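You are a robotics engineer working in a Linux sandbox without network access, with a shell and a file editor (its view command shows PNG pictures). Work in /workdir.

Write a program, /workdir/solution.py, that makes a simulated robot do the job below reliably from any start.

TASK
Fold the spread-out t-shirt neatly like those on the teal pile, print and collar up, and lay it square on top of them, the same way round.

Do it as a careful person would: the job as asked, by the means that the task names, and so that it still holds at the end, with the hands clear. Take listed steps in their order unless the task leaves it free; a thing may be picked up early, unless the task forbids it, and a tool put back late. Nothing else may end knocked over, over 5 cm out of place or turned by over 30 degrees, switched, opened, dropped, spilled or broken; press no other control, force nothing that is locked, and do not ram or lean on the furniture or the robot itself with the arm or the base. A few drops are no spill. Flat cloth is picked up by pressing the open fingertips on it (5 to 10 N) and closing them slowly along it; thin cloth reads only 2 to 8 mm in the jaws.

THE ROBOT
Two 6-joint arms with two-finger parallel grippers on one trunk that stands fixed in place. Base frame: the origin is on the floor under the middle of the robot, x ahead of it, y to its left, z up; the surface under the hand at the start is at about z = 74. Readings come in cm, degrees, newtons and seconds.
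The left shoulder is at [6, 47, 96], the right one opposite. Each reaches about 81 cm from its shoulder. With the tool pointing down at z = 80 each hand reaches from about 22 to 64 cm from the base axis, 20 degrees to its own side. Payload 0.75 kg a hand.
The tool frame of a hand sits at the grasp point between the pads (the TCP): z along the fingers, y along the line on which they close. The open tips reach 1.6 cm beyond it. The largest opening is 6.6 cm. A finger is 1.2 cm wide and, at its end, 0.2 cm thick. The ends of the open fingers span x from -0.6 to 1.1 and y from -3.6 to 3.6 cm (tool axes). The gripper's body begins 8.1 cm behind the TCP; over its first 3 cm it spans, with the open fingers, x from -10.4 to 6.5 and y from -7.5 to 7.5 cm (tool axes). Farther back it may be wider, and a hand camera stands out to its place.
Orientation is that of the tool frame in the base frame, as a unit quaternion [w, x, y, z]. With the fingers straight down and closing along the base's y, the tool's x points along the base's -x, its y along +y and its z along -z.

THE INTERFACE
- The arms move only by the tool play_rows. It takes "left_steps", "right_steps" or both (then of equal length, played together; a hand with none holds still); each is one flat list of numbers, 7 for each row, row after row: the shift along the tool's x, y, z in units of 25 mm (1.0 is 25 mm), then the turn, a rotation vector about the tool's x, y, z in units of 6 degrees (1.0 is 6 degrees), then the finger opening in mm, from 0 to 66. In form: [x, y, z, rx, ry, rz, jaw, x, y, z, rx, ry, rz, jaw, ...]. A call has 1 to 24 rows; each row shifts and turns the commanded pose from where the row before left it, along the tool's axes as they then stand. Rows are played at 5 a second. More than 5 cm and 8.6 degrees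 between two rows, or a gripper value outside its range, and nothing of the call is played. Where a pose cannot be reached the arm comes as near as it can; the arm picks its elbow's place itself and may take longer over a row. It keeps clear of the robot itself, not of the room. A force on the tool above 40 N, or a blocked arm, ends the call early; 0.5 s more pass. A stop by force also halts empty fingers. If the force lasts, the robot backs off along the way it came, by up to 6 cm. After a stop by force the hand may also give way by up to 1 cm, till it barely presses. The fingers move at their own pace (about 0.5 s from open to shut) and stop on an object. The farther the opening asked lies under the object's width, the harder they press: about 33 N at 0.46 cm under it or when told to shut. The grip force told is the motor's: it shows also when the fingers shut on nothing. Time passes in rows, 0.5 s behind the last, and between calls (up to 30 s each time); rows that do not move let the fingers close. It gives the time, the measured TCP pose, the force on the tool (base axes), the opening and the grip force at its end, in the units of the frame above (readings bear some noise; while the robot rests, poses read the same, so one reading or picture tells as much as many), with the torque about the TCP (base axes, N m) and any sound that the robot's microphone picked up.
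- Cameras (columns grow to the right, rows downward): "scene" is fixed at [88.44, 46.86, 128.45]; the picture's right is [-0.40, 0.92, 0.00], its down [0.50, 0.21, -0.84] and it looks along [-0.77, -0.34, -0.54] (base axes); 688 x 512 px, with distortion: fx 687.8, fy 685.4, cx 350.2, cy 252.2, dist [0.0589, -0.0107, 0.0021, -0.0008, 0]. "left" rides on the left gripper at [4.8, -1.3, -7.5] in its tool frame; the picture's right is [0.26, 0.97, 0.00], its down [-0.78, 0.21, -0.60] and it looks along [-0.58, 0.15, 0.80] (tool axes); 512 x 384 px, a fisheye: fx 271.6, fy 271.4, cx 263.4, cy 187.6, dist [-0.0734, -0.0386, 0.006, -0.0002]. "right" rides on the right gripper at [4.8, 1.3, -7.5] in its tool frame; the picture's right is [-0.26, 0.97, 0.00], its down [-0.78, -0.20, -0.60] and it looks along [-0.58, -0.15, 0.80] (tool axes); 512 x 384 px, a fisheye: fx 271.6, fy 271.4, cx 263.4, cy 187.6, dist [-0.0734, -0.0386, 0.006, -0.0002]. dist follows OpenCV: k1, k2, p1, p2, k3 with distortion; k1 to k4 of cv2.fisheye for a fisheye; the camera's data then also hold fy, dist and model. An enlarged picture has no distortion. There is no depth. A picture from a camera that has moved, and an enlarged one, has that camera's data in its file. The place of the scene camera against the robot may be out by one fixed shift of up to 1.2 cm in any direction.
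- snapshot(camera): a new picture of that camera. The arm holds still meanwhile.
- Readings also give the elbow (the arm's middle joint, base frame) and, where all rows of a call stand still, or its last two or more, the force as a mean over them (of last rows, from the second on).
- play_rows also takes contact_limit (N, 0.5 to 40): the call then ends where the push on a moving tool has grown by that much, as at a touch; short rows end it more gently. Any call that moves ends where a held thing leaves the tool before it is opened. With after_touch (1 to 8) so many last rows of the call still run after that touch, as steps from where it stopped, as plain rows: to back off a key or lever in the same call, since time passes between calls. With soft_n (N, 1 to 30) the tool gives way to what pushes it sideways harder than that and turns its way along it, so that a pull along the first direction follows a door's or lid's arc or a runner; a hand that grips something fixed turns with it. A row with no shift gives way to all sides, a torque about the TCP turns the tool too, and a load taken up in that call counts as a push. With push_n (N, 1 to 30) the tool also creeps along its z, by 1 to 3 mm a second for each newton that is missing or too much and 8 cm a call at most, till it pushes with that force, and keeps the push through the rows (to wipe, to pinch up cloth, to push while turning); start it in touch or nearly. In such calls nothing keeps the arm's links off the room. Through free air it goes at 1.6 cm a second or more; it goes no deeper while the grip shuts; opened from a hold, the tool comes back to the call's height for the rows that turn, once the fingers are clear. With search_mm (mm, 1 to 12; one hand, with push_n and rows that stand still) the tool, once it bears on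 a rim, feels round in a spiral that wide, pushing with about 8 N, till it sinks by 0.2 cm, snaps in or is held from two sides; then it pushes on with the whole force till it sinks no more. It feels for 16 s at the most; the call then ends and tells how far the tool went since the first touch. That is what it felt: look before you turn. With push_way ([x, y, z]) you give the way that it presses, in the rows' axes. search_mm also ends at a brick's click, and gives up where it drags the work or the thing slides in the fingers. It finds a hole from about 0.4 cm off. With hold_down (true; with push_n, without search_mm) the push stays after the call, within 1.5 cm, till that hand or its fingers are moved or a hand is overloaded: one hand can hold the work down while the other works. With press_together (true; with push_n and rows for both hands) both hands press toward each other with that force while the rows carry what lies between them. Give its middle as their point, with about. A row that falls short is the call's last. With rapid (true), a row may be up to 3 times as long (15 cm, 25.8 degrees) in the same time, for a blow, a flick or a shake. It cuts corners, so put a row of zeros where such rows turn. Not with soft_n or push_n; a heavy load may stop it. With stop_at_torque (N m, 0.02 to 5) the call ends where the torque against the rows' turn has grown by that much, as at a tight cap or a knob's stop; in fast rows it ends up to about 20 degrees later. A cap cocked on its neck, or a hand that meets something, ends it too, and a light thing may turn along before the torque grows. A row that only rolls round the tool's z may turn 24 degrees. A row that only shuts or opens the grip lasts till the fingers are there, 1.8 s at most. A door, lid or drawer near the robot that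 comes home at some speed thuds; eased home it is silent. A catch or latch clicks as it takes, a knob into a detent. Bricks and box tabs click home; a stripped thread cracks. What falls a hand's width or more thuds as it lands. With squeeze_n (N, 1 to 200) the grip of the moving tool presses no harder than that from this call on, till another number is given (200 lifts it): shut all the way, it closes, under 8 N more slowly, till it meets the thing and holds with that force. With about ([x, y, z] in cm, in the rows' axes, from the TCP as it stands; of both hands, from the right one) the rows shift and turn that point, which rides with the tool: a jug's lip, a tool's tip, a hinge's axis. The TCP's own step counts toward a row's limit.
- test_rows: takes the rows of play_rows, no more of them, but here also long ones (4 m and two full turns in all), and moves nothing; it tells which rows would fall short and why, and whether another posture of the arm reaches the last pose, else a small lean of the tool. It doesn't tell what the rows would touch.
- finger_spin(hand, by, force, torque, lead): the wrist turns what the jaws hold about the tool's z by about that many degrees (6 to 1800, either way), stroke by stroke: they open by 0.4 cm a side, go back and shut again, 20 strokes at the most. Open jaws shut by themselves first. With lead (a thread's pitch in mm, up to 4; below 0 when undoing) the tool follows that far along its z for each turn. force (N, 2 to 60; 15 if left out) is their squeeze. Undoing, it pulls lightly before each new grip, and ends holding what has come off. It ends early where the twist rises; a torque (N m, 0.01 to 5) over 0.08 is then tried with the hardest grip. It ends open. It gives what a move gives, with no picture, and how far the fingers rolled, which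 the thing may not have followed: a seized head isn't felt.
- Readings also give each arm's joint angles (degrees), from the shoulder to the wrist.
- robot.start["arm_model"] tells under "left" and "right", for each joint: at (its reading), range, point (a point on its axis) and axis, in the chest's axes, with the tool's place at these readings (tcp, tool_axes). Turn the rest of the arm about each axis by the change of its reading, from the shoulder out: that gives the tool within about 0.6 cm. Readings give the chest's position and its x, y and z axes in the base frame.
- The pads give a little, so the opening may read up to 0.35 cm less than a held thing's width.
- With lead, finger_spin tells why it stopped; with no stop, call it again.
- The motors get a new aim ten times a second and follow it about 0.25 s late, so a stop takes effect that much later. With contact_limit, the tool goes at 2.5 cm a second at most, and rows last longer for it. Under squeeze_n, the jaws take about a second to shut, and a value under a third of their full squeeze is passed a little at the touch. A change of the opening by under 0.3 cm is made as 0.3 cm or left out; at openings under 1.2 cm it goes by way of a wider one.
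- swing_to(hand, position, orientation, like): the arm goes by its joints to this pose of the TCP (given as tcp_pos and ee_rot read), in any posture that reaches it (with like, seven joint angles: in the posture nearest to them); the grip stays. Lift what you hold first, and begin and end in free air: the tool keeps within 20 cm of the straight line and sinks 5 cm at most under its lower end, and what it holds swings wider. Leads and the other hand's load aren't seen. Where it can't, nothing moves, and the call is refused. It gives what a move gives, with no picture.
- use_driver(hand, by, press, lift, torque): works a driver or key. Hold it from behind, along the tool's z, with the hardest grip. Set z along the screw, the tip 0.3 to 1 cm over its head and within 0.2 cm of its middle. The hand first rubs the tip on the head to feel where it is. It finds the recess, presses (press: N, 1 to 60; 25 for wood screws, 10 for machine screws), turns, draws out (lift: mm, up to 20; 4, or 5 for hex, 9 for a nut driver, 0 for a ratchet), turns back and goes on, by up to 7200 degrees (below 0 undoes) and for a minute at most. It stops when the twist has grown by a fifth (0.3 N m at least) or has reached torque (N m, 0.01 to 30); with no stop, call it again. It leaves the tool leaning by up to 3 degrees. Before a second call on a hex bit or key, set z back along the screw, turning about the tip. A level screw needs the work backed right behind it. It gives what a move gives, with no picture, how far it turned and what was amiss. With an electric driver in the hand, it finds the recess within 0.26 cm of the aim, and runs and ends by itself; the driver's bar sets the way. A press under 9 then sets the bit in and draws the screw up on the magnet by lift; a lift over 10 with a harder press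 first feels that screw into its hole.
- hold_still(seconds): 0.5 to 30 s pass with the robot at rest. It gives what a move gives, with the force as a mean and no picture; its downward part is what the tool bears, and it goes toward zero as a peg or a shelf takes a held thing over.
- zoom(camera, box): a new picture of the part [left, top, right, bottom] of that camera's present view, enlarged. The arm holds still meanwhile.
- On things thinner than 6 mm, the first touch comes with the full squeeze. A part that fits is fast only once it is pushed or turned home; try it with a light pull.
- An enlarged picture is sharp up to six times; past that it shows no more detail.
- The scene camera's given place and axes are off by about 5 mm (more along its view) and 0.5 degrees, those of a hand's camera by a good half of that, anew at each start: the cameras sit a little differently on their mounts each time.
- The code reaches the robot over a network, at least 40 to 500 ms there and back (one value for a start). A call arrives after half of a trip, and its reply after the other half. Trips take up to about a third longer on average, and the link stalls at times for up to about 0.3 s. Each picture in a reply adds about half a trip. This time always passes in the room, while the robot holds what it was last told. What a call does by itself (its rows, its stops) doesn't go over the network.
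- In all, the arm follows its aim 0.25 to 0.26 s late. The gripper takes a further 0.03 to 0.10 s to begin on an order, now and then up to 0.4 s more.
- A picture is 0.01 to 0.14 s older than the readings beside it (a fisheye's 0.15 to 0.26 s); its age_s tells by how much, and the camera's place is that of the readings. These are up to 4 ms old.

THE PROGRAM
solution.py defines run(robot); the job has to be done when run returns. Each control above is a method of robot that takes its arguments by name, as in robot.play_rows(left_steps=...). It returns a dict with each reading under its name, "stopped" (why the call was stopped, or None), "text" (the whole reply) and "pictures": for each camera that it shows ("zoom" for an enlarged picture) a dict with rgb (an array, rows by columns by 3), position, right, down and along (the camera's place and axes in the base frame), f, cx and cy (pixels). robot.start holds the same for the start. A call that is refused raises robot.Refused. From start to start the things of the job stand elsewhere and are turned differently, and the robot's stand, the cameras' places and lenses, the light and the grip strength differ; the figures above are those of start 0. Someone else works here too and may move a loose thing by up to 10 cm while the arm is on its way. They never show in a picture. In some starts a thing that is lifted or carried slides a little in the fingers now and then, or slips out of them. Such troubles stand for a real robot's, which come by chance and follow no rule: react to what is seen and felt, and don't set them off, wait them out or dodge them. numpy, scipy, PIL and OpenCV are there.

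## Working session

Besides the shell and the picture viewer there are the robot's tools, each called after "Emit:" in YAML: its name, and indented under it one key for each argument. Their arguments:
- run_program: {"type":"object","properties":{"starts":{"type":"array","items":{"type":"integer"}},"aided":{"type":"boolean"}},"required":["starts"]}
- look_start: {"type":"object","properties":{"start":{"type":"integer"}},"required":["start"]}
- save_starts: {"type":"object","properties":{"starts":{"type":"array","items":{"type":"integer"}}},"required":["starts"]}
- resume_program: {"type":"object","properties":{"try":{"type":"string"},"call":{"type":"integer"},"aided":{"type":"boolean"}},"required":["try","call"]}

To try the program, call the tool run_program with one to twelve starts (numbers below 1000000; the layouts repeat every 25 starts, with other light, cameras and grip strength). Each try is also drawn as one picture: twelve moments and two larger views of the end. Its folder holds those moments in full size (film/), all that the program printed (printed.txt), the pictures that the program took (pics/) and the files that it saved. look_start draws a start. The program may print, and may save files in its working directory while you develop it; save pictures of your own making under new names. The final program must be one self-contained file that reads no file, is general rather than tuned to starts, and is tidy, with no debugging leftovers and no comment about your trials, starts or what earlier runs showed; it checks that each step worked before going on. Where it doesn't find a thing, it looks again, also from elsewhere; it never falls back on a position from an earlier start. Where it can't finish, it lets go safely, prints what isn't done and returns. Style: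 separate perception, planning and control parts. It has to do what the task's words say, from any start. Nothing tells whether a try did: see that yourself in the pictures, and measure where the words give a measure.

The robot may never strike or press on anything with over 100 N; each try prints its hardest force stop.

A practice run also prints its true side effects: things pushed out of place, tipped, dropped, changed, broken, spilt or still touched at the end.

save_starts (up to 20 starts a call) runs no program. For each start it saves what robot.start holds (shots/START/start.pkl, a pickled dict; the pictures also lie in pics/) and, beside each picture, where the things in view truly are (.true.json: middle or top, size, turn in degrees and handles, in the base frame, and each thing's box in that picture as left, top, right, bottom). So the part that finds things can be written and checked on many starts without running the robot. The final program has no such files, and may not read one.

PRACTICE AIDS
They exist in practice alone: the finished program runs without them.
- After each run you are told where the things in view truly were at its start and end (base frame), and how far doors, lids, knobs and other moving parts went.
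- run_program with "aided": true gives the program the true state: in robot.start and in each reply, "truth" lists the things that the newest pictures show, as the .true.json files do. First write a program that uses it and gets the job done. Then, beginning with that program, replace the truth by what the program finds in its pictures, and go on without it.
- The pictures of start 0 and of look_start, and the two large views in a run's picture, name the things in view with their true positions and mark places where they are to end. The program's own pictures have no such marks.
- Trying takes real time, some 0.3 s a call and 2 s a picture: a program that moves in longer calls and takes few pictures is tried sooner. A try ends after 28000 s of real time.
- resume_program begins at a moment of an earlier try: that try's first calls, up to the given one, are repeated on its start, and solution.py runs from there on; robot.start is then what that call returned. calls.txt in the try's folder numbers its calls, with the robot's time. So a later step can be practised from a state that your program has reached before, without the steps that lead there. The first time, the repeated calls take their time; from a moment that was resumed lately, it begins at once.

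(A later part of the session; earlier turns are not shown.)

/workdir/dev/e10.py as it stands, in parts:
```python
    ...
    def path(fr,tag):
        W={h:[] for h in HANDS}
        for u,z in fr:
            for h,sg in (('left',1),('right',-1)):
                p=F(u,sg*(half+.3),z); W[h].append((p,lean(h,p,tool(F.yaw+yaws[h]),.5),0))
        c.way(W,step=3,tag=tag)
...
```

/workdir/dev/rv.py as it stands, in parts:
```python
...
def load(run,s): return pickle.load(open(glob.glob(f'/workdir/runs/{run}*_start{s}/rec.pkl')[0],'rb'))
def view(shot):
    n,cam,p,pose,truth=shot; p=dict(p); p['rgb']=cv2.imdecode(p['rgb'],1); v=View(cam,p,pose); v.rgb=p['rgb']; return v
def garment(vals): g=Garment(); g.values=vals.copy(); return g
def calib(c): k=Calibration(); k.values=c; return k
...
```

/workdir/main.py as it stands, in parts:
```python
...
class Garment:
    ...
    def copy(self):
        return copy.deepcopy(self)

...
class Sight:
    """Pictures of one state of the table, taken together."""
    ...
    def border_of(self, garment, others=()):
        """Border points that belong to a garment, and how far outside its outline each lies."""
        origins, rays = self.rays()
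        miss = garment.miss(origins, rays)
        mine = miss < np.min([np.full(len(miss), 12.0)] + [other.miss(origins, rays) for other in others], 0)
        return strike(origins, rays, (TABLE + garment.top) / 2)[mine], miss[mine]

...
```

View /workdir/pics/s_odd.png

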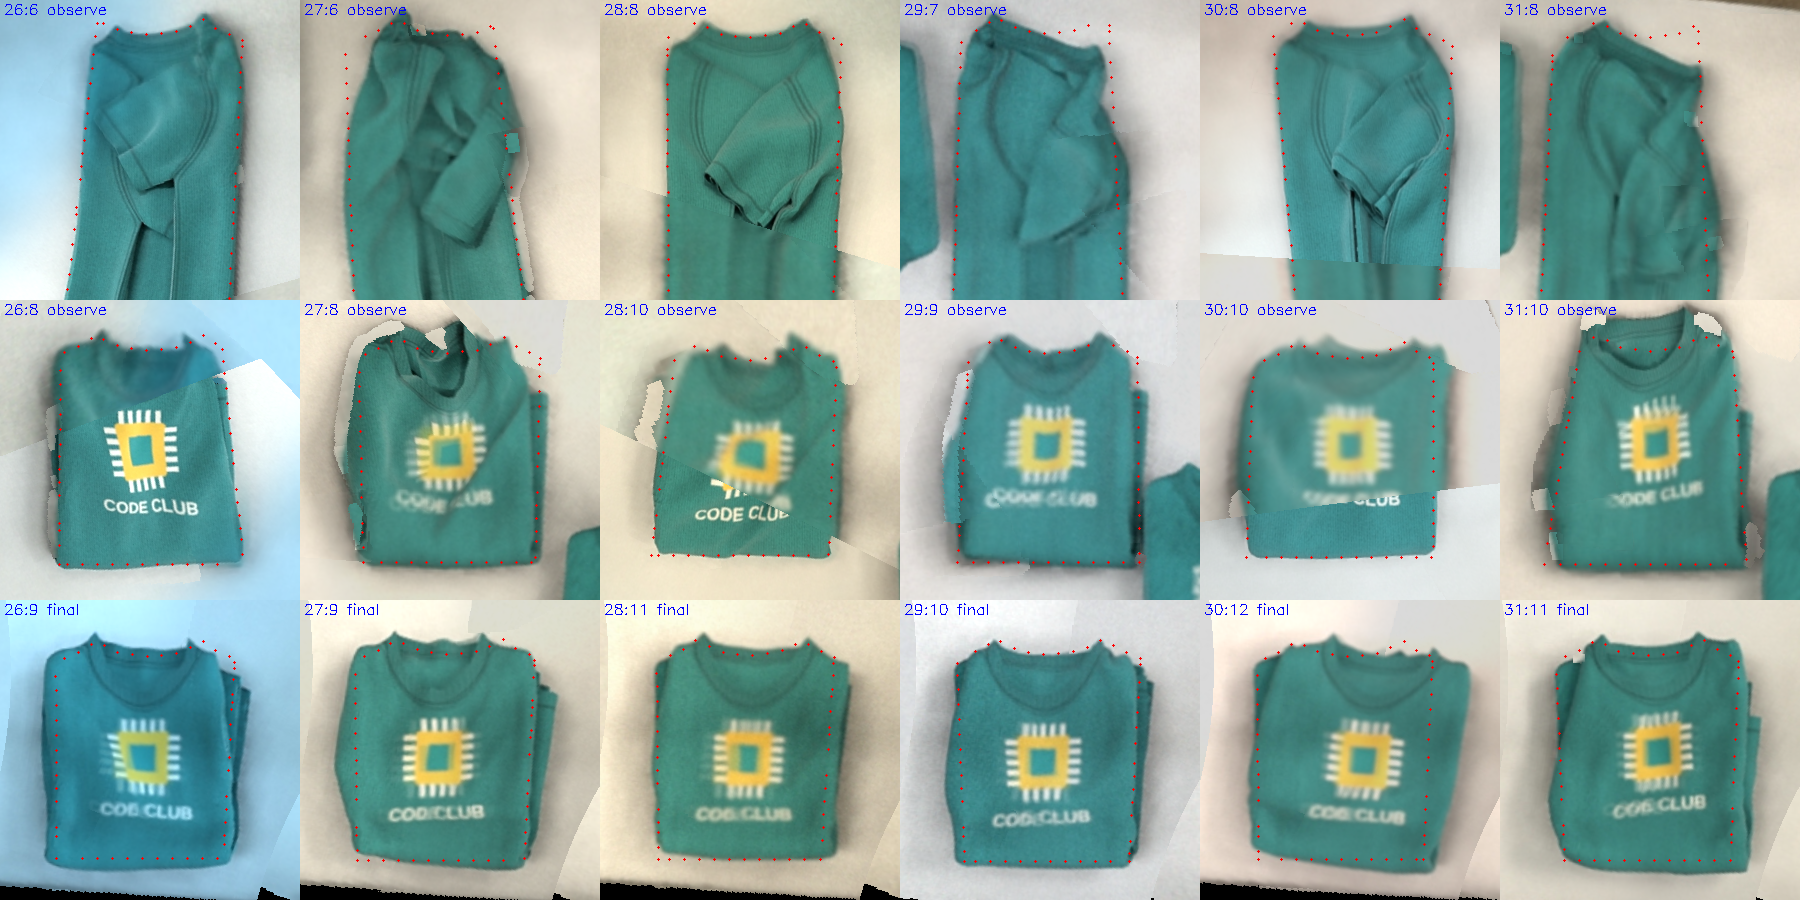

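View /workdir/pics/s_even.png

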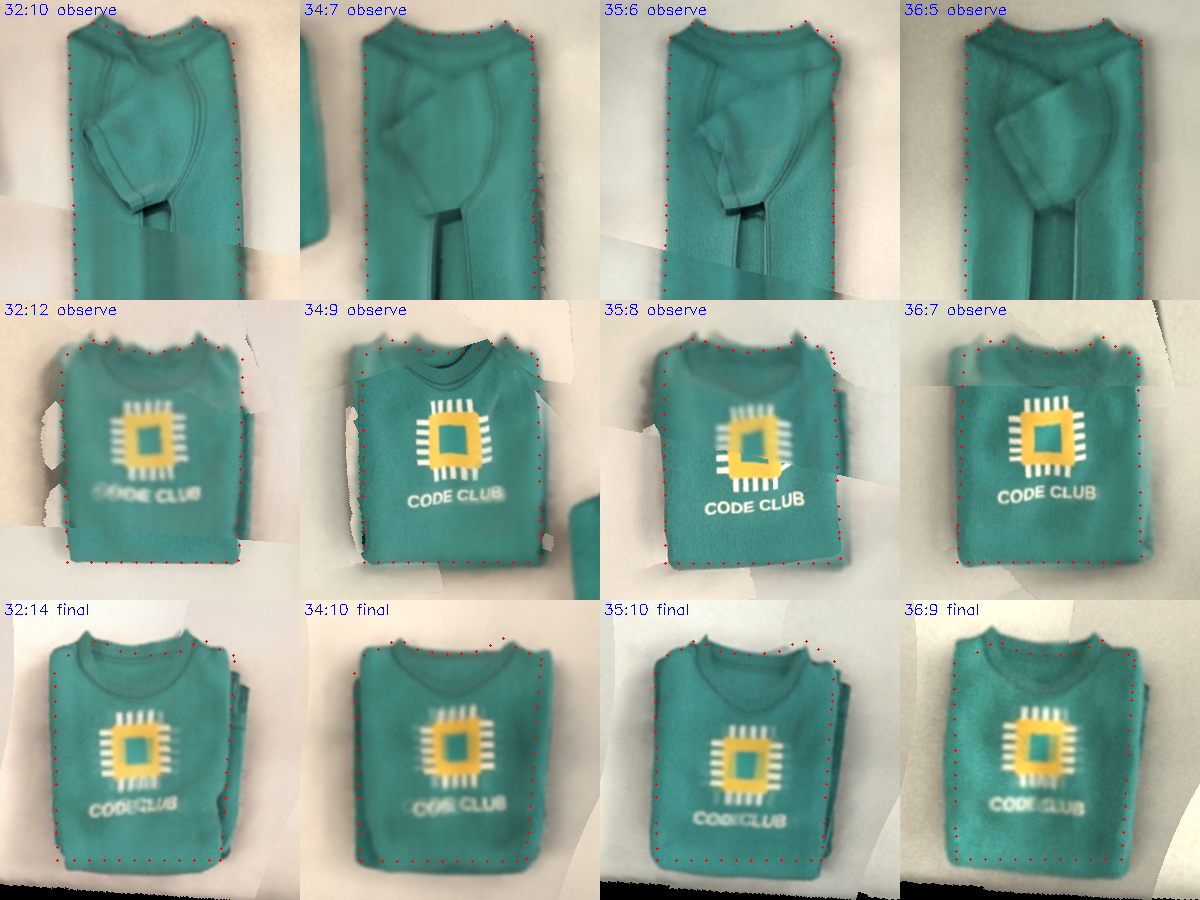

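```bash
cd /workdir && for r in 029 030 031; do for s in 25 26 27 28 29 30 31 32 33 34 35 36; do echo -n "$r $s "; grep -A2 -E "^\[.*\] fold_across<run" runs/${r}_start$s/log.txt | tail -2 | sed 's/op=.*q=/q=/' | tr '\n' ' ' ; echo; done; done | sed 's/  */ /g'; for s in 32 34 35 33; do echo == $s; grep -E "agreement|INJECT|STATE" runs/031_start$s/log.txt | cut -c1-150 | tr '\n' ' ' | sed 's/STATE/\nSTATE/g; s/  */ /g'; done
```

```text
029 25 l p=[63.9 6.1 77.3] dp=[-0.2 0.3 -1.2] tilt=36 F=[-5. 2. 2.] q=[30, 66, 0, 38, 19, 41, 66] r p=[63.1 -8.6 77.2] dp=[-0.2 -0.3 -1.2] tilt=26 F=[-8. -5. -0.] q=[31, 67, 0, 35, 9, 52, 75] 
029 26 l p=[62.5 3.8 77.3] dp=[-0.1 0.5 -0.9] tilt=37 F=[-4. 3. 1.] q=[33, 66, 0, 41, 16, 38, 69] r p=[ 61.5 -10.4 77. ] dp=[-0.6 -0.1 -1.1] tilt=26 F=[-8. -4. 1.] q=[30, 65, 0, 35, 14, 56, 77] 
029 27 l p=[63.5 6.2 77.3] dp=[-0.1 0.5 -1. ] tilt=34 F=[-7. 4. 2.] q=[32, 66, 0, 39, 14, 42, 67] r p=[62.9 -8.4 77.4] dp=[-0.3 -0.1 -1. ] tilt=28 F=[-6. -5. 1.] q=[31, 66, 0, 35, 12, 52, 76] 
029 28 l p=[64.4 3.2 77.4] dp=[-0.2 0.4 -1.3] tilt=46 F=[-8. 4. 2.] q=[32, 66, 0, 44, 29, 27, 59] r p=[ 63. -11.4 77. ] dp=[-0.5 0. -1.3] tilt=24 F=[-8. -4. 1.] q=[28, 67, 0, 33, 11, 57, 80] 
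029 29 l p=[64. 5.6 77.3] dp=[-0.2 0.1 -1.1] tilt=38 F=[-7. 3. 2.] q=[31, 66, 0, 41, 18, 37, 65] r p=[63.4 -9.4 77.3] dp=[-0.4 -0. -1. ] tilt=28 F=[-6. -3. 1.] q=[30, 66, 0, 36, 12, 51, 75] 
029 30 l p=[63.9 4.7 77.4] dp=[ 0. 0.4 -0.9] tilt=38 F=[-8. 3. 3.] q=[31, 67, 0, 39, 21, 38, 66] r p=[62.4 -9.9 77.3] dp=[-0.2 -0.1 -1.1] tilt=23 F=[-8. -5. 1.] q=[30, 67, 0, 32, 12, 60, 75] 
029 31 l p=[63.7 6.1 77.3] dp=[-0.1 0.1 -1.2] tilt=33 F=[-8. 5. 2.] q=[32, 67, 0, 35, 14, 46, 70] r p=[62.8 -8.5 77.4] dp=[-0.1 -0.3 -0.9] tilt=26 F=[-8. -4. 1.] q=[31, 66, 0, 34, 10, 54, 77] 
029 32 l p=[64.5 9.9 77. ] dp=[-0.4 0.2 -1.4] tilt=31 F=[-7. 5. 2.] q=[30, 66, 0, 36, 9, 46, 69] r p=[64.7 -5.2 77.4] dp=[-0.4 -0.5 -1. ] tilt=42 F=[-5. -3. 1.] q=[32, 66, 0, 44, 21, 30, 65] 
029 33 l p=[63.4 4.4 77.5] dp=[-0. 0.6 -1.1] tilt=39 F=[-6. 4. 2.] q=[33, 66, 0, 39, 18, 36, 67] r p=[ 62.7 -10. 77.3] dp=[-0.2 -0.2 -0.9] tilt=24 F=[-8. -4. 1.] q=[30, 66, 0, 35, 12, 56, 77] 
029 34 l p=[64.3 5.7 77.2] dp=[-0.3 0.5 -1.2] tilt=39 F=[-6. 4. 2.] q=[31, 66, 0, 40, 17, 35, 67] r p=[63.3 -9.3 77.2] dp=[-0.5 -0.1 -1.1] tilt=29 F=[-7. -4. 1.] q=[31, 66, 0, 36, 10, 49, 73] 
029 35 l p=[63.5 7.2 77.3] dp=[-0.1 0.2 -1.1] tilt=32 F=[-5. 4. 1.] q=[32, 67, 0, 37, 13, 45, 71] r p=[63.2 -6.9 77.3] dp=[-0.3 -0.3 -1.1] tilt=31 F=[-7. -4. 1.] q=[32, 66, 0, 37, 12, 46, 77] 
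029 36 l p=[64.3 4.6 77.2] dp=[-0.2 0.7 -1.3] tilt=40 F=[-5. 3. 1.] q=[33, 66, 0, 44, 21, 31, 65] r p=[ 63.3 -10.2 77.4] dp=[-0.2 -0.1 -0.9] tilt=24 F=[-7. -5. 1.] q=[30, 67, 0, 33, 10, 57, 78] 
030 25 l p=[64. 5.2 77.4] dp=[-0.1 0.4 -0.9] tilt=39 F=[-6. 3. 2.] q=[31, 66, 0, 39, 20, 38, 65] r p=[63.1 -8.9 77.3] dp=[-0.3 0.1 -0.9] tilt=26 F=[-8. -5. 1.] q=[31, 67, 0, 35, 10, 53, 73] 
030 26 l p=[62.8 5.2 77.4] dp=[-0.2 0.3 -0.8] tilt=35 F=[-7. 4. 1.] q=[32, 66, 0, 40, 15, 41, 70] r p=[62.6 -8.2 79.4] dp=[0.1 0.3 1.2] tilt=31 F=[-15. -8. 4.] q=[31, 65, 0, 33, 14, 53, 77] 
030 27 l p=[64.1 7.5 77.4] dp=[-0.1 0.4 -1.1] tilt=32 F=[-7. 5. 2.] q=[30, 66, 0, 37, 14, 45, 65] r p=[63.2 -9.2 77.3] dp=[-0.3 -0.1 -1.1] tilt=27 F=[-6. -4. 0.] q=[31, 66, 0, 34, 11, 53, 77] 
030 28 l p=[64.7 7.5 77.1] dp=[-0.2 0.5 -1.3] tilt=36 F=[-8. 5. 2.] q=[29, 67, 0, 38, 20, 42, 68] r p=[63.6 -8.5 77.2] dp=[-0.5 -0.1 -1.2] tilt=30 F=[-8. -5. 1.] q=[30, 67, 0, 35, 13, 49, 77] 
030 29 l p=[62.3 8.7 77.4] dp=[-0.2 -0. -1.1] tilt=27 F=[-8. 5. 2.] q=[30, 66, 0, 35, 13, 54, 71] r p=[61.8 -6. 77.4] dp=[-0.4 -0.3 -1.1] tilt=30 F=[-5. -3. 0.] q=[33, 66, 0, 37, 13, 48, 76] 
030 30 
030 31 l p=[63.6 7.8 77.2] dp=[-0.1 0.1 -1.1] tilt=30 F=[-8. 4. 1.] q=[31, 67, 0, 34, 13, 51, 74] r p=[63.4 -6.7 77.3] dp=[-0.3 -0.2 -1.1] tilt=31 F=[-6. -5. 1.] q=[32, 66, 0, 37, 13, 47, 72] 
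030 32 l p=[64.3 8.5 77. ] dp=[-0.4 0.5 -1.4] tilt=33 F=[-7. 6. 2.] q=[31, 66, 0, 37, 10, 43, 68] r p=[64.2 -6.8 77.3] dp=[-0.5 0.1 -1. ] tilt=35 F=[-6. -4. 1.] q=[31, 67, 0, 39, 16, 40, 70] 
030 33 l p=[62.9 6.5 77.3] dp=[-0.2 0.5 -1.2] tilt=33 F=[-6. 4. 2.] q=[32, 67, 0, 36, 15, 46, 72] r p=[62.7 -7.5 77.2] dp=[-0.2 -0.2 -1. ] tilt=29 F=[-8. -4. 2.] q=[31, 66, 0, 36, 14, 50, 74] 
030 34 l p=[64.6 4.9 77.3] dp=[-0. 0.3 -1.1] tilt=41 F=[-6. 3. 3.] q=[32, 67, 0, 39, 18, 35, 66] r p=[63.3 -9.5 77.3] dp=[-0.5 -0.1 -0.9] tilt=28 F=[-6. -3. 1.] q=[31, 66, 0, 37, 10, 50, 74] 
030 35 l p=[63.5 6. 77.2] dp=[-0.1 0.4 -1.2] tilt=35 F=[-1. 0. 2.] q=[33, 67, 0, 38, 14, 41, 70] r p=[63. -8. 77.3] dp=[-0.3 -0.3 -1.1] tilt=28 F=[-6. -4. 1.] q=[32, 66, 0, 36, 11, 50, 79] 
030 36 l p=[64.5 3.6 77.6] dp=[-0.2 0. -0.9] tilt=42 F=[-7. 4. 3.] q=[33, 67, 0, 43, 22, 30, 63] r p=[ 63.2 -10.5 77.3] dp=[-0.2 0.1 -1. ] tilt=23 F=[-8. -4. 1.] q=[30, 67, 0, 32, 9, 58, 80] 
031 25 l p=[63. -1.5 78.2] dp=[-1.6 -0.2 -0.4] tilt=67 F=[ 4. -5. -0.] q=[35, 67, 0, 55, -49, -14, 134] r p=[ 61.8 -11.7 76. ] dp=[-2.3 0.4 -2.4] tilt=20 F=[ 9. 6. -2.] q=[30, 65, 0, 39, 8, 57, 76] 
031 26 l p=[61.8 10.8 77.3] dp=[-0.3 0.1 -1. ] tilt=21 F=[-7. 5. 0.] q=[29, 66, 0, 35, 11, 59, 76] r p=[62. -1.5 77.2] dp=[-0.5 0.1 -1.2] tilt=45 F=[-6. -5. 1.] q=[35, 65, 0, 42, 23, 29, 67] 
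031 27 l p=[60.9 1.4 77.4] dp=[-0.2 0.2 -1.1] tilt=37 F=[-7. 4. 2.] q=[36, 66, 0, 40, 15, 38, 72] r p=[ 61.2 -11. 77.4] dp=[-0.4 -0.1 -1.1] tilt=20 F=[-6. -3. 0.] q=[30, 66, 0, 33, 11, 63, 75] 
031 28 l p=[64.3 3.5 77.4] dp=[-0.6 -0.3 -0.9] tilt=45 F=[-8. 4. 1.] q=[31, 66, 0, 43, 28, 29, 57] r p=[ 62.2 -11.5 77.5] dp=[-0.2 0.1 -1. ] tilt=22 F=[-8. -4. 1.] q=[29, 67, 0, 33, 11, 60, 84] 
031 29 l p=[63.4 2.9 77.5] dp=[-0. 0.1 -0.8] tilt=43 F=[-8. 4. 2.] q=[34, 66, 0, 42, 21, 31, 65] r p=[63.1 -9.6 77.3] dp=[-0.2 -0.4 -0.8] tilt=27 F=[-6. -3. 2.] q=[30, 65, 0, 37, 12, 52, 73] 
031 30 l p=[65.2 8.3 77.3] dp=[-0.3 -0.1 -1.2] tilt=35 F=[-8. 3. 4.] q=[28, 67, 0, 37, 19, 43, 65] r p=[64. -7.5 77.4] dp=[-0. -0.4 -1.2] tilt=31 F=[-8. -5. 2.] q=[31, 67, 0, 36, 14, 47, 74] 
031 31 l p=[59.3 5.8 77.3] dp=[-0.1 0.3 -1. ] tilt=22 F=[-7. 6. 1.] q=[35, 66, 0, 33, 9, 59, 88] r p=[60.5 -6.2 77.5] dp=[-0.2 -0.1 -0.8] tilt=24 F=[-7. -5. 1.] q=[34, 67, 0, 33, 11, 57, 70] 
031 32 l p=[64.8 3. 77.1] dp=[-0.2 0.3 -1.1] tilt=52 F=[-6. 3. 2.] q=[35, 65, 0, 48, 30, 15, 43] r p=[ 63.3 -11. 77.4] dp=[-0.4 0.1 -1.1] tilt=24 F=[-8. -5. 1.] q=[29, 67, 0, 34, 10, 56, 80] 
031 33 l p=[64.1 5.7 77.4] dp=[-0.4 -0.1 -1.1] tilt=39 F=[-7. 4. 2.] q=[31, 66, 0, 39, 18, 38, 66] r p=[63.4 -9.5 77.6] dp=[-0.3 0.1 -0.8] tilt=26 F=[-8. -4. 1.] q=[29, 67, 0, 33, 12, 55, 75] 
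031 34 l p=[65.3 5.2 77.4] dp=[-0.1 0.6 -1. ] tilt=45 F=[-6. 4. 1.] q=[31, 66, 0, 43, 22, 27, 63] r p=[64.9 -9.5 77.4] dp=[-0.2 -0. -0.9] tilt=32 F=[-7. -5. 1.] q=[30, 67, 0, 35, 11, 47, 70] 
031 35 l p=[65.2 7.3 77.2] dp=[-0.1 0.3 -1.1] tilt=37 F=[-6. 3. 1.] q=[31, 67, 0, 38, 15, 38, 67] r p=[65.1 -6.7 77.6] dp=[-0.2 0.1 -1. ] tilt=36 F=[-7. -4. 2.] q=[31, 68, 0, 36, 14, 41, 74] 
031 36 l p=[65.3 4.8 77.3] dp=[-0. 0.4 -1. ] tilt=43 F=[-6. 3. 2.] q=[32, 67, 0, 44, 24, 28, 61] r p=[ 64.2 -10.4 77.2] dp=[-0.2 -0.1 -1. ] tilt=27 F=[-7. -4. 2.] q=[30, 66, 0, 35, 10, 52, 77] 
== 32

STATE survey shots=9 pose=[19.3 13.6 -0.5] size=0.995 h=0.3 folds=[ 99. 99. 99. 99. -99. -99.] sup=1.00/1.00 miss=-0.7..0.5 pile=[ 33.3 -28.6] 3.1 agreement 0.97 agreement 0.82 
STATE observe shots=18 pose=[19.3 13.6 -0.5] size=0.995 h=0.3 folds=[ 99. 99. 99. 99. -99. -99.] sup=1.00/1.00 miss=-0.6..0.7 pile=[ 33.3 -28.6] 2. 
STATE observe shots=24 pose=[39.1 -3.8 59.9] size=0.995 h=0.3 folds=[ 99. 99. 99. 99. -99. -99.] sup=1.00/1.00 miss=-1.0..0.4 pile=[ 33.3 -28.6] 2. agreement 0.95 agreement 0.75 
STATE observe shots=33 pose=[39.1 -3.8 59.9] size=0.995 h=0.3 folds=[ 99. 99. 99. 99. -99. -99.] sup=1.00/1.00 miss=-1.0..0.5 pile=[ 33.3 -28.5] 2. 
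STATE observe shots=39 pose=[37.7 -3.8 60.7] size=0.995 h=1.2 folds=[ 7.6 9. 99. 99. -99. -99. ] sup=1.00/1.00 miss=-1.9..0.6 pile=[ 33.3 -28 agreement 0.99 agreement 0.80 
STATE observe shots=48 pose=[37.7 -3.8 60.7] size=0.995 h=1.2 folds=[ 7.6 9. 99. 99. -99. -99. ] sup=1.00/1.00 miss=-1.9..0.6 pile=[ 33.3 -28 
STATE observe shots=54 pose=[31.6 -6.2 84.6] size=0.995 h=1.2 folds=[ 8. 8.9 99. 99. -99. -99. ] sup=1.00/1.00 miss=-1.5..0.5 pile=[ 33.3 -28 agreement 0.93 agreement 0.81 
STATE observe shots=63 pose=[31.6 -6.1 84.6] size=0.995 h=1.2 folds=[ 8. 8.8 99. 99. -99. -99. ] sup=1.00/1.00 miss=-1.5..0.5 pile=[ 33.3 -28 
STATE observe shots=69 pose=[33.8 -7.2 81.9] size=0.995 h=1.2 folds=[ 9.5 10. 6.7 6.7 -99. -99. ] sup=1.00/1.00 miss=-1.7..0.4 pile=[ 33.3 -28 agreement 1.00 agreement 0.79 
STATE observe shots=78 pose=[33.9 -7.2 81.7] size=0.995 h=1.2 folds=[ 9.6 10.3 6.7 6.4 -99. -99. ] sup=1.00/1.00 miss=-1.7..0.4 pile=[ 33.3 -28 
STATE observe shots=84 pose=[ 70.9 -5. 173.3] size=0.995 h=1.2 folds=[ 6.9 8.2 9.5 8.3 -99. -99. ] sup=0.92/1.00 miss=-2.1..0.7 pile=[ 33.3 agreement 1.00 agreement 0.92 
STATE observe shots=96 pose=[ 24.1 6.8 -14.6] size=0.995 h=2.6 folds=[ 8.2 8.9 8.9 9.3 22.5 22.5] sup=1.00/1.00 miss=-1.7..1.3 pile=[ 33.3 -28.6] agreement 1.00 agreement 1.00 >> INJECT ('take_up', 0, 'right', 0.9) row 7 of 8 
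STATE observe shots=105 pose=[ 22.5 10.7 -27. ] size=0.995 h=2.6 folds=[ 9.1 7.8 7.8 8.8 22.5 25. ] sup=1.00/1.00 miss=-1.7..1.1 pile=[ 33.3 -28.6 agreement 0.99 agreement 0.93 
STATE final shots=110 pose=[ 22.5 10.7 -27. ] size=0.995 h=2.6 folds=[ 9.1 7.8 7.8 8.8 22.5 25. ] sup=0.00/0.80 miss=0.0..0.0 pile=[ 33.3 -28.6] 2 
STATE end shots=110 pose=[ 22.5 10.7 -27. ] size=0.995 h=2.6 folds=[ 9.1 7.8 7.8 8.8 22.5 25. ] sup=0.00/0.80 miss=0.0..0.0 pile=[ 33.3 -28.6] 2.9 == 34

STATE survey shots=9 pose=[26.2 17.3 7.5] size=0.996 h=0.3 folds=[ 99. 99. 99. 99. -99. -99.] sup=1.00/1.00 miss=-0.7..0.5 pile=[ 38.1 -23.5] 2.3 agreement 0.99 agreement 1.00 
STATE observe shots=18 pose=[39.4 -3.3 60.8] size=0.996 h=0.3 folds=[ 99. 99. 99. 99. -99. -99.] sup=1.00/1.00 miss=-0.9..0.3 pile=[ 38.1 -23.5] 1. agreement 1.00 agreement 1.00 
STATE observe shots=27 pose=[37.8 -3.2 62.1] size=0.996 h=1.2 folds=[ 7.8 8.7 99. 99. -99. -99. ] sup=1.00/1.00 miss=-2.2..0.4 pile=[ 38.1 -23 agreement 0.99 agreement 1.00 
STATE observe shots=36 pose=[31.7 -6. 85.3] size=0.996 h=1.2 folds=[ 8.2 8.6 99. 99. -99. -99. ] sup=1.00/1.00 miss=-1.7..0.4 pile=[ 38.1 -23 agreement 1.00 agreement 0.77 
STATE observe shots=45 pose=[31.7 -5.9 85.2] size=0.996 h=1.2 folds=[ 8.2 8.7 99. 99. -99. -99. ] sup=1.00/1.00 miss=-1.8..0.4 pile=[ 38.1 -23 
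STATE observe shots=51 pose=[34.4 -6.9 83.4] size=0.996 h=1.2 folds=[ 9.8 10.1 7. 6.5 -99. -99. ] sup=1.00/1.00 miss=-2.0..0.4 pile=[ 38.1 -23 agreement 1.00 agreement 0.88 
STATE observe shots=60 pose=[ 70.6 -0.8 180. ] size=0.996 h=1.2 folds=[ 8.1 8.4 8.6 8.4 -99. -99. ] sup=1.00/1.00 miss=-1.8..0.5 pile=[ 38.1 agreement 0.96 agreement 0.76 
STATE observe shots=69 pose=[ 70.6 -0.8 179.9] size=0.996 h=1.2 folds=[ 8.1 8.5 8.6 8.3 -99. -99. ] sup=0.97/1.00 miss=-1.8..0.4 pile=[ 38.1 
STATE observe shots=78 pose=[19.1 -1.1 -0.7] size=0.996 h=2.4 folds=[ 8.5 8.8 9.1 8.7 22.4 22.5] sup=1.00/1.00 miss=-1.3..1.0 pile=[ 38.1 -23.5] 2. agreement 1.00 agreement 0.92 >> INJECT ('<genexpr>', 0, 'left', 0.2) row 2 of 8 
STATE final shots=83 pose=[19.1 -1.1 -0.7] size=0.996 h=2.4 folds=[ 8.5 8.8 9.1 8.7 22.4 22.5] sup=0.00/0.68 miss=0.0..0.0 pile=[ 38.1 -23.5] 2.0 
STATE end shots=83 pose=[19.1 -1.1 -0.7] size=0.996 h=2.4 folds=[ 8.5 8.8 9.1 8.7 22.4 22.5] sup=0.00/0.68 miss=0.0..0.0 pile=[ 38.1 -23.5] 2.0 == 35

STATE survey shots=9 pose=[20.5 19.3 -5. ] size=0.997 h=0.3 folds=[ 99. 99. 99. 99. -99. -99.] sup=1.00/1.00 miss=-0.5..0.6 pile=[ 33.1 -28.1] 2.4 agreement 0.99 agreement 0.82 
STATE observe shots=18 pose=[20.5 19.3 -5.1] size=0.997 h=0.3 folds=[ 99. 99. 99. 99. -99. -99.] sup=1.00/1.00 miss=-0.6..0.7 pile=[ 33.1 -28.1] 2. 
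STATE observe shots=24 pose=[38.9 -3.4 61. ] size=0.997 h=0.3 folds=[ 99. 99. 99. 99. -99. -99.] sup=1.00/1.00 miss=-1.0..0.6 pile=[ 33.1 -28.1] 2. agreement 1.00 agreement 1.00 
STATE observe shots=33 pose=[36.5 -3.3 61.9] size=0.997 h=1.2 folds=[ 7.8 8.3 99. 99. -99. -99. ] sup=1.00/1.00 miss=-1.5..0.7 pile=[ 33.1 -28 agreement 1.00 agreement 1.00 
STATE observe shots=42 pose=[31.7 -5.6 85.3] size=0.997 h=1.2 folds=[ 8. 8.2 99. 99. -99. -99. ] sup=1.00/1.00 miss=-1.6..0.4 pile=[ 33.1 -28 agreement 1.00 agreement 1.00 
STATE observe shots=51 pose=[32.6 -5.8 83. ] size=0.997 h=1.2 folds=[ 8.1 8.4 8.6 8.2 -99. -99. ] sup=1.00/1.00 miss=-1.6..0.6 pile=[ 33.1 -28 agreement 1.00 agreement 1.00 
STATE observe shots=60 pose=[ 70.6 0.9 180.6] size=0.997 h=1.2 folds=[ 8.9 7.9 8.3 8.3 -99. -99. ] sup=1.00/1.00 miss=-1.6..0.8 pile=[ 33.1 agreement 0.98 agreement 0.98 
STATE observe shots=72 pose=[18.7 1.3 -1.2] size=0.997 h=2.6 folds=[ 8.5 8.6 9.1 8.3 21.9 22.6] sup=1.00/1.00 miss=-8.3..0.8 pile=[ 33.1 -28.1] 2. >> INJECT pile belief agreement 1.00 agreement 0.46 
STATE observe shots=81 pose=[18.7 1.6 -1.7] size=0.997 h=2.5 folds=[ 8.4 8.6 9.2 8.2 21.8 22.7] sup=1.00/1.00 miss=-8.3..0.8 pile=[ 33.1 -28.1] 2. agreement 1.00 agreement 0.89 
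STATE final shots=86 pose=[18.7 1.6 -1.7] size=0.997 h=2.5 folds=[ 8.4 8.6 9.2 8.2 21.8 22.7] sup=0.00/0.84 miss=0.0..0.0 pile=[ 33.1 -28.1] 2.1 
STATE end shots=86 pose=[18.7 1.6 -1.7] size=0.997 h=2.5 folds=[ 8.4 8.6 9.2 8.2 21.8 22.7] sup=0.00/0.84 miss=0.0..0.0 pile=[ 33.1 -28.1] 2.1 == 33

STATE survey shots=9 pose=[22.2 12.4 -0.3] size=1.001 h=0.3 folds=[ 99. 99. 99. 99. -99. -99.] sup=1.00/1.00 miss=-0.7..0.6 pile=[ 33.5 -28.4] 3.0 agreement 0.96 agreement 0.78 
STATE observe shots=18 pose=[22.2 12.4 -0.3] size=1.001 h=0.3 folds=[ 99. 99. 99. 99. -99. -99.] sup=1.00/1.00 miss=-0.4..0.7 pile=[ 33.5 -28.4] 2. 
STATE observe shots=24 pose=[39.1 -3.6 60.5] size=1.001 h=0.3 folds=[ 99. 99. 99. 99. -99. -99.] sup=1.00/0.99 miss=-0.8..0.4 pile=[ 33.5 -28.4] 2. agreement 0.95 agreement 0.65 
STATE observe shots=33 pose=[39.1 -3.6 60.5] size=1.001 h=0.3 folds=[ 99. 99. 99. 99. -99. -99.] sup=1.00/1.00 miss=-0.9..0.4 pile=[ 33.5 -28.4] 2. 
STATE observe shots=39 pose=[37.3 -3.3 60.8] size=1.001 h=1.2 folds=[ 8.2 8.6 99. 99. -99. -99. ] sup=1.00/1.00 miss=-1.6..0.3 pile=[ 33.5 -28 agreement 1.00 agreement 0.67 
STATE observe shots=48 pose=[37.3 -3.3 60.8] size=1.001 h=1.2 folds=[ 8.3 8.6 99. 99. -99. -99. ] sup=1.00/1.00 miss=-1.6..0.4 pile=[ 33.5 -28 
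STATE observe shots=54 pose=[31.2 -5.8 84.9] size=1.001 h=1.2 folds=[ 8.3 8.4 99. 99. -99. -99. ] sup=1.00/1.00 miss=-1.4..0.4 pile=[ 33.5 -28 agreement 1.00 agreement 0.76 
STATE observe shots=63 pose=[31.2 -5.8 84.9] size=1.001 h=1.2 folds=[ 8.3 8.4 99. 99. -99. -99. ] sup=1.00/1.00 miss=-1.4..0.4 pile=[ 33.5 -28 >> INJECT ('fold_side', 1, 'left', 0.6) row 7 of 12 
STATE observe shots=69 pose=[33.8 -6.5 82.3] size=1.001 h=1.2 folds=[ 10.1 10.5 11.2 6.9 -99. -99. ] sup=0.95/1.00 miss=-2.1..3.2 pile=[ 33.5 -28 agreement 0.92 agreement 0.62 
STATE observe shots=78 pose=[34.4 -6.5 82. ] size=1.001 h=1.2 folds=[ 10.6 11.3 10.7 6.2 -99. -99. ] sup=0.95/1.00 miss=-2.1..3.2 pile=[ 33.5 -28 
STATE observe shots=84 pose=[35.8 -6.7 82.1] size=1.001 h=1.2 folds=[ 12.1 12.1 8.6 5. -99. -99. ] sup=0.91/1.00 miss=-2.3..3.9 pile=[ 33.5 -28 agreement 0.89 agreement 0.67 
STATE observe shots=93 pose=[36. -6.8 82.1] size=1.001 h=1.2 folds=[ 12.2 12.2 8.5 4.8 -99. -99. ] sup=0.91/1.00 miss=-2.3..3.9 pile=[ 33.5 -28 
STATE observe shots=99 pose=[36.4 -6.9 82. ] size=1.001 h=1.2 folds=[ 12.5 12.3 8. 4.9 -99. -99. ] sup=0.91/1.00 miss=-2.4..3.6 pile=[ 33.5 -28 agreement 0.89 agreement 0.73 
STATE observe shots=108 pose=[36.3 -7. 82. ] size=1.001 h=1.2 folds=[ 12.4 12.3 8.1 5. -99. -99. ] sup=0.92/1.00 miss=-2.5..3.7 pile=[ 33.5 -2 
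STATE observe shots=114 pose=[ 71.1 -3.6 177. ] size=1.001 h=1.2 folds=[ 8.8 8.3 11.7 9.5 -99. -99. ] sup=0.87/0.99 miss=-2.2..2.7 pile=[ 33.5 agreement 0.87 agreement 0.91 
STATE observe shots=126 pose=[18. -0.8 -2.1] size=1.001 h=2.4 folds=[11.9 10.6 10.3 9.6 22.3 23.1] sup=1.00/1.00 miss=-8.9..1.1 pile=[ 33.5 -28.4] 2 
STATE end shots=126 pose=[18. -0.8 -2.1] size=1.001 h=2.4 folds=[11.9 10.6 10.3 9.6 22.3 23.1] sup=1.00/1.00 miss=-8.9..1.1 pile=[ 33.5 -28.4] 2.7 
```

```bash
cd /workdir && cat > dev/t14.py <<'E'
"""per-garment agreement at the approaches, with the pile where it is and displaced"""
import sys; sys.path.insert(0,'/workdir/dev')
from rv import *
TH=(-1.5,-2,-2.5,-3)
def agree(sight,g,o):
    m=sight.border_of(g,[o])[1]
    return [((np.abs(m[m>t])<1.5).sum()+10)/((m>t).sum()+10) for t in TH]
A=[];B=[]
DS=((5,3),(0,-3),(0,3),(3,0),(-3,0),(0,-5),(5,0),(0,-8),(8,0))
for s in sys.argv[2].split(','):
    st,rec=load(sys.argv[1],s); S=rec['states']
    for i,(tag,n,gv,pv,c,T) in enumerate(S):
        if tag not in('survey','observe'): continue
        si=Sight([view(x) for x in rec['shots'][n:n+3]],calib(c)); g,p=garment(gv),garment(pv); A.append(agree(si,p,g)); last=si,g,p
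    si,g,p=last; row=[]
    for d in DS:
        q=p.copy(); q.values[:2]+=d; row.append(agree(si,q,g))
    B.append(row)
A,B=np.array(A),np.array(B)
for lim in (.8,.85,.9):
    print(lim,'false',(A<lim).sum(0),'of',len(A)); print((B<lim).sum(0).T)
E
python3 dev/t14.py 029 25,26,27,28,29,30,31,32,33,34,35,36
```

```text
0.8 false [1 1 1 1] of 84
[[12  2 12  5 12  7  8 11 12]
 [12  8 12  7 12  9  9 12 12]
 [12 11 12  9 12 11 10 12 12]
 [12 12 12 12 12 12 10 12 12]]
0.85 false [1 2 2 2] of 84
[[12  5 12  5 12  9  9 12 12]
 [12  9 12  8 12 11  9 12 12]
 [12 12 12  9 12 12 11 12 12]
 [12 12 12 12 12 12 11 12 12]]
0.9 false [2 3 3 6] of 84
[[12  6 12  7 12 10 11 12 12]
 [12  9 12  9 12 12 11 12 12]
 [12 12 12 11 12 12 11 12 12]
 [12 12 12 12 12 12 11 12 12]]
```

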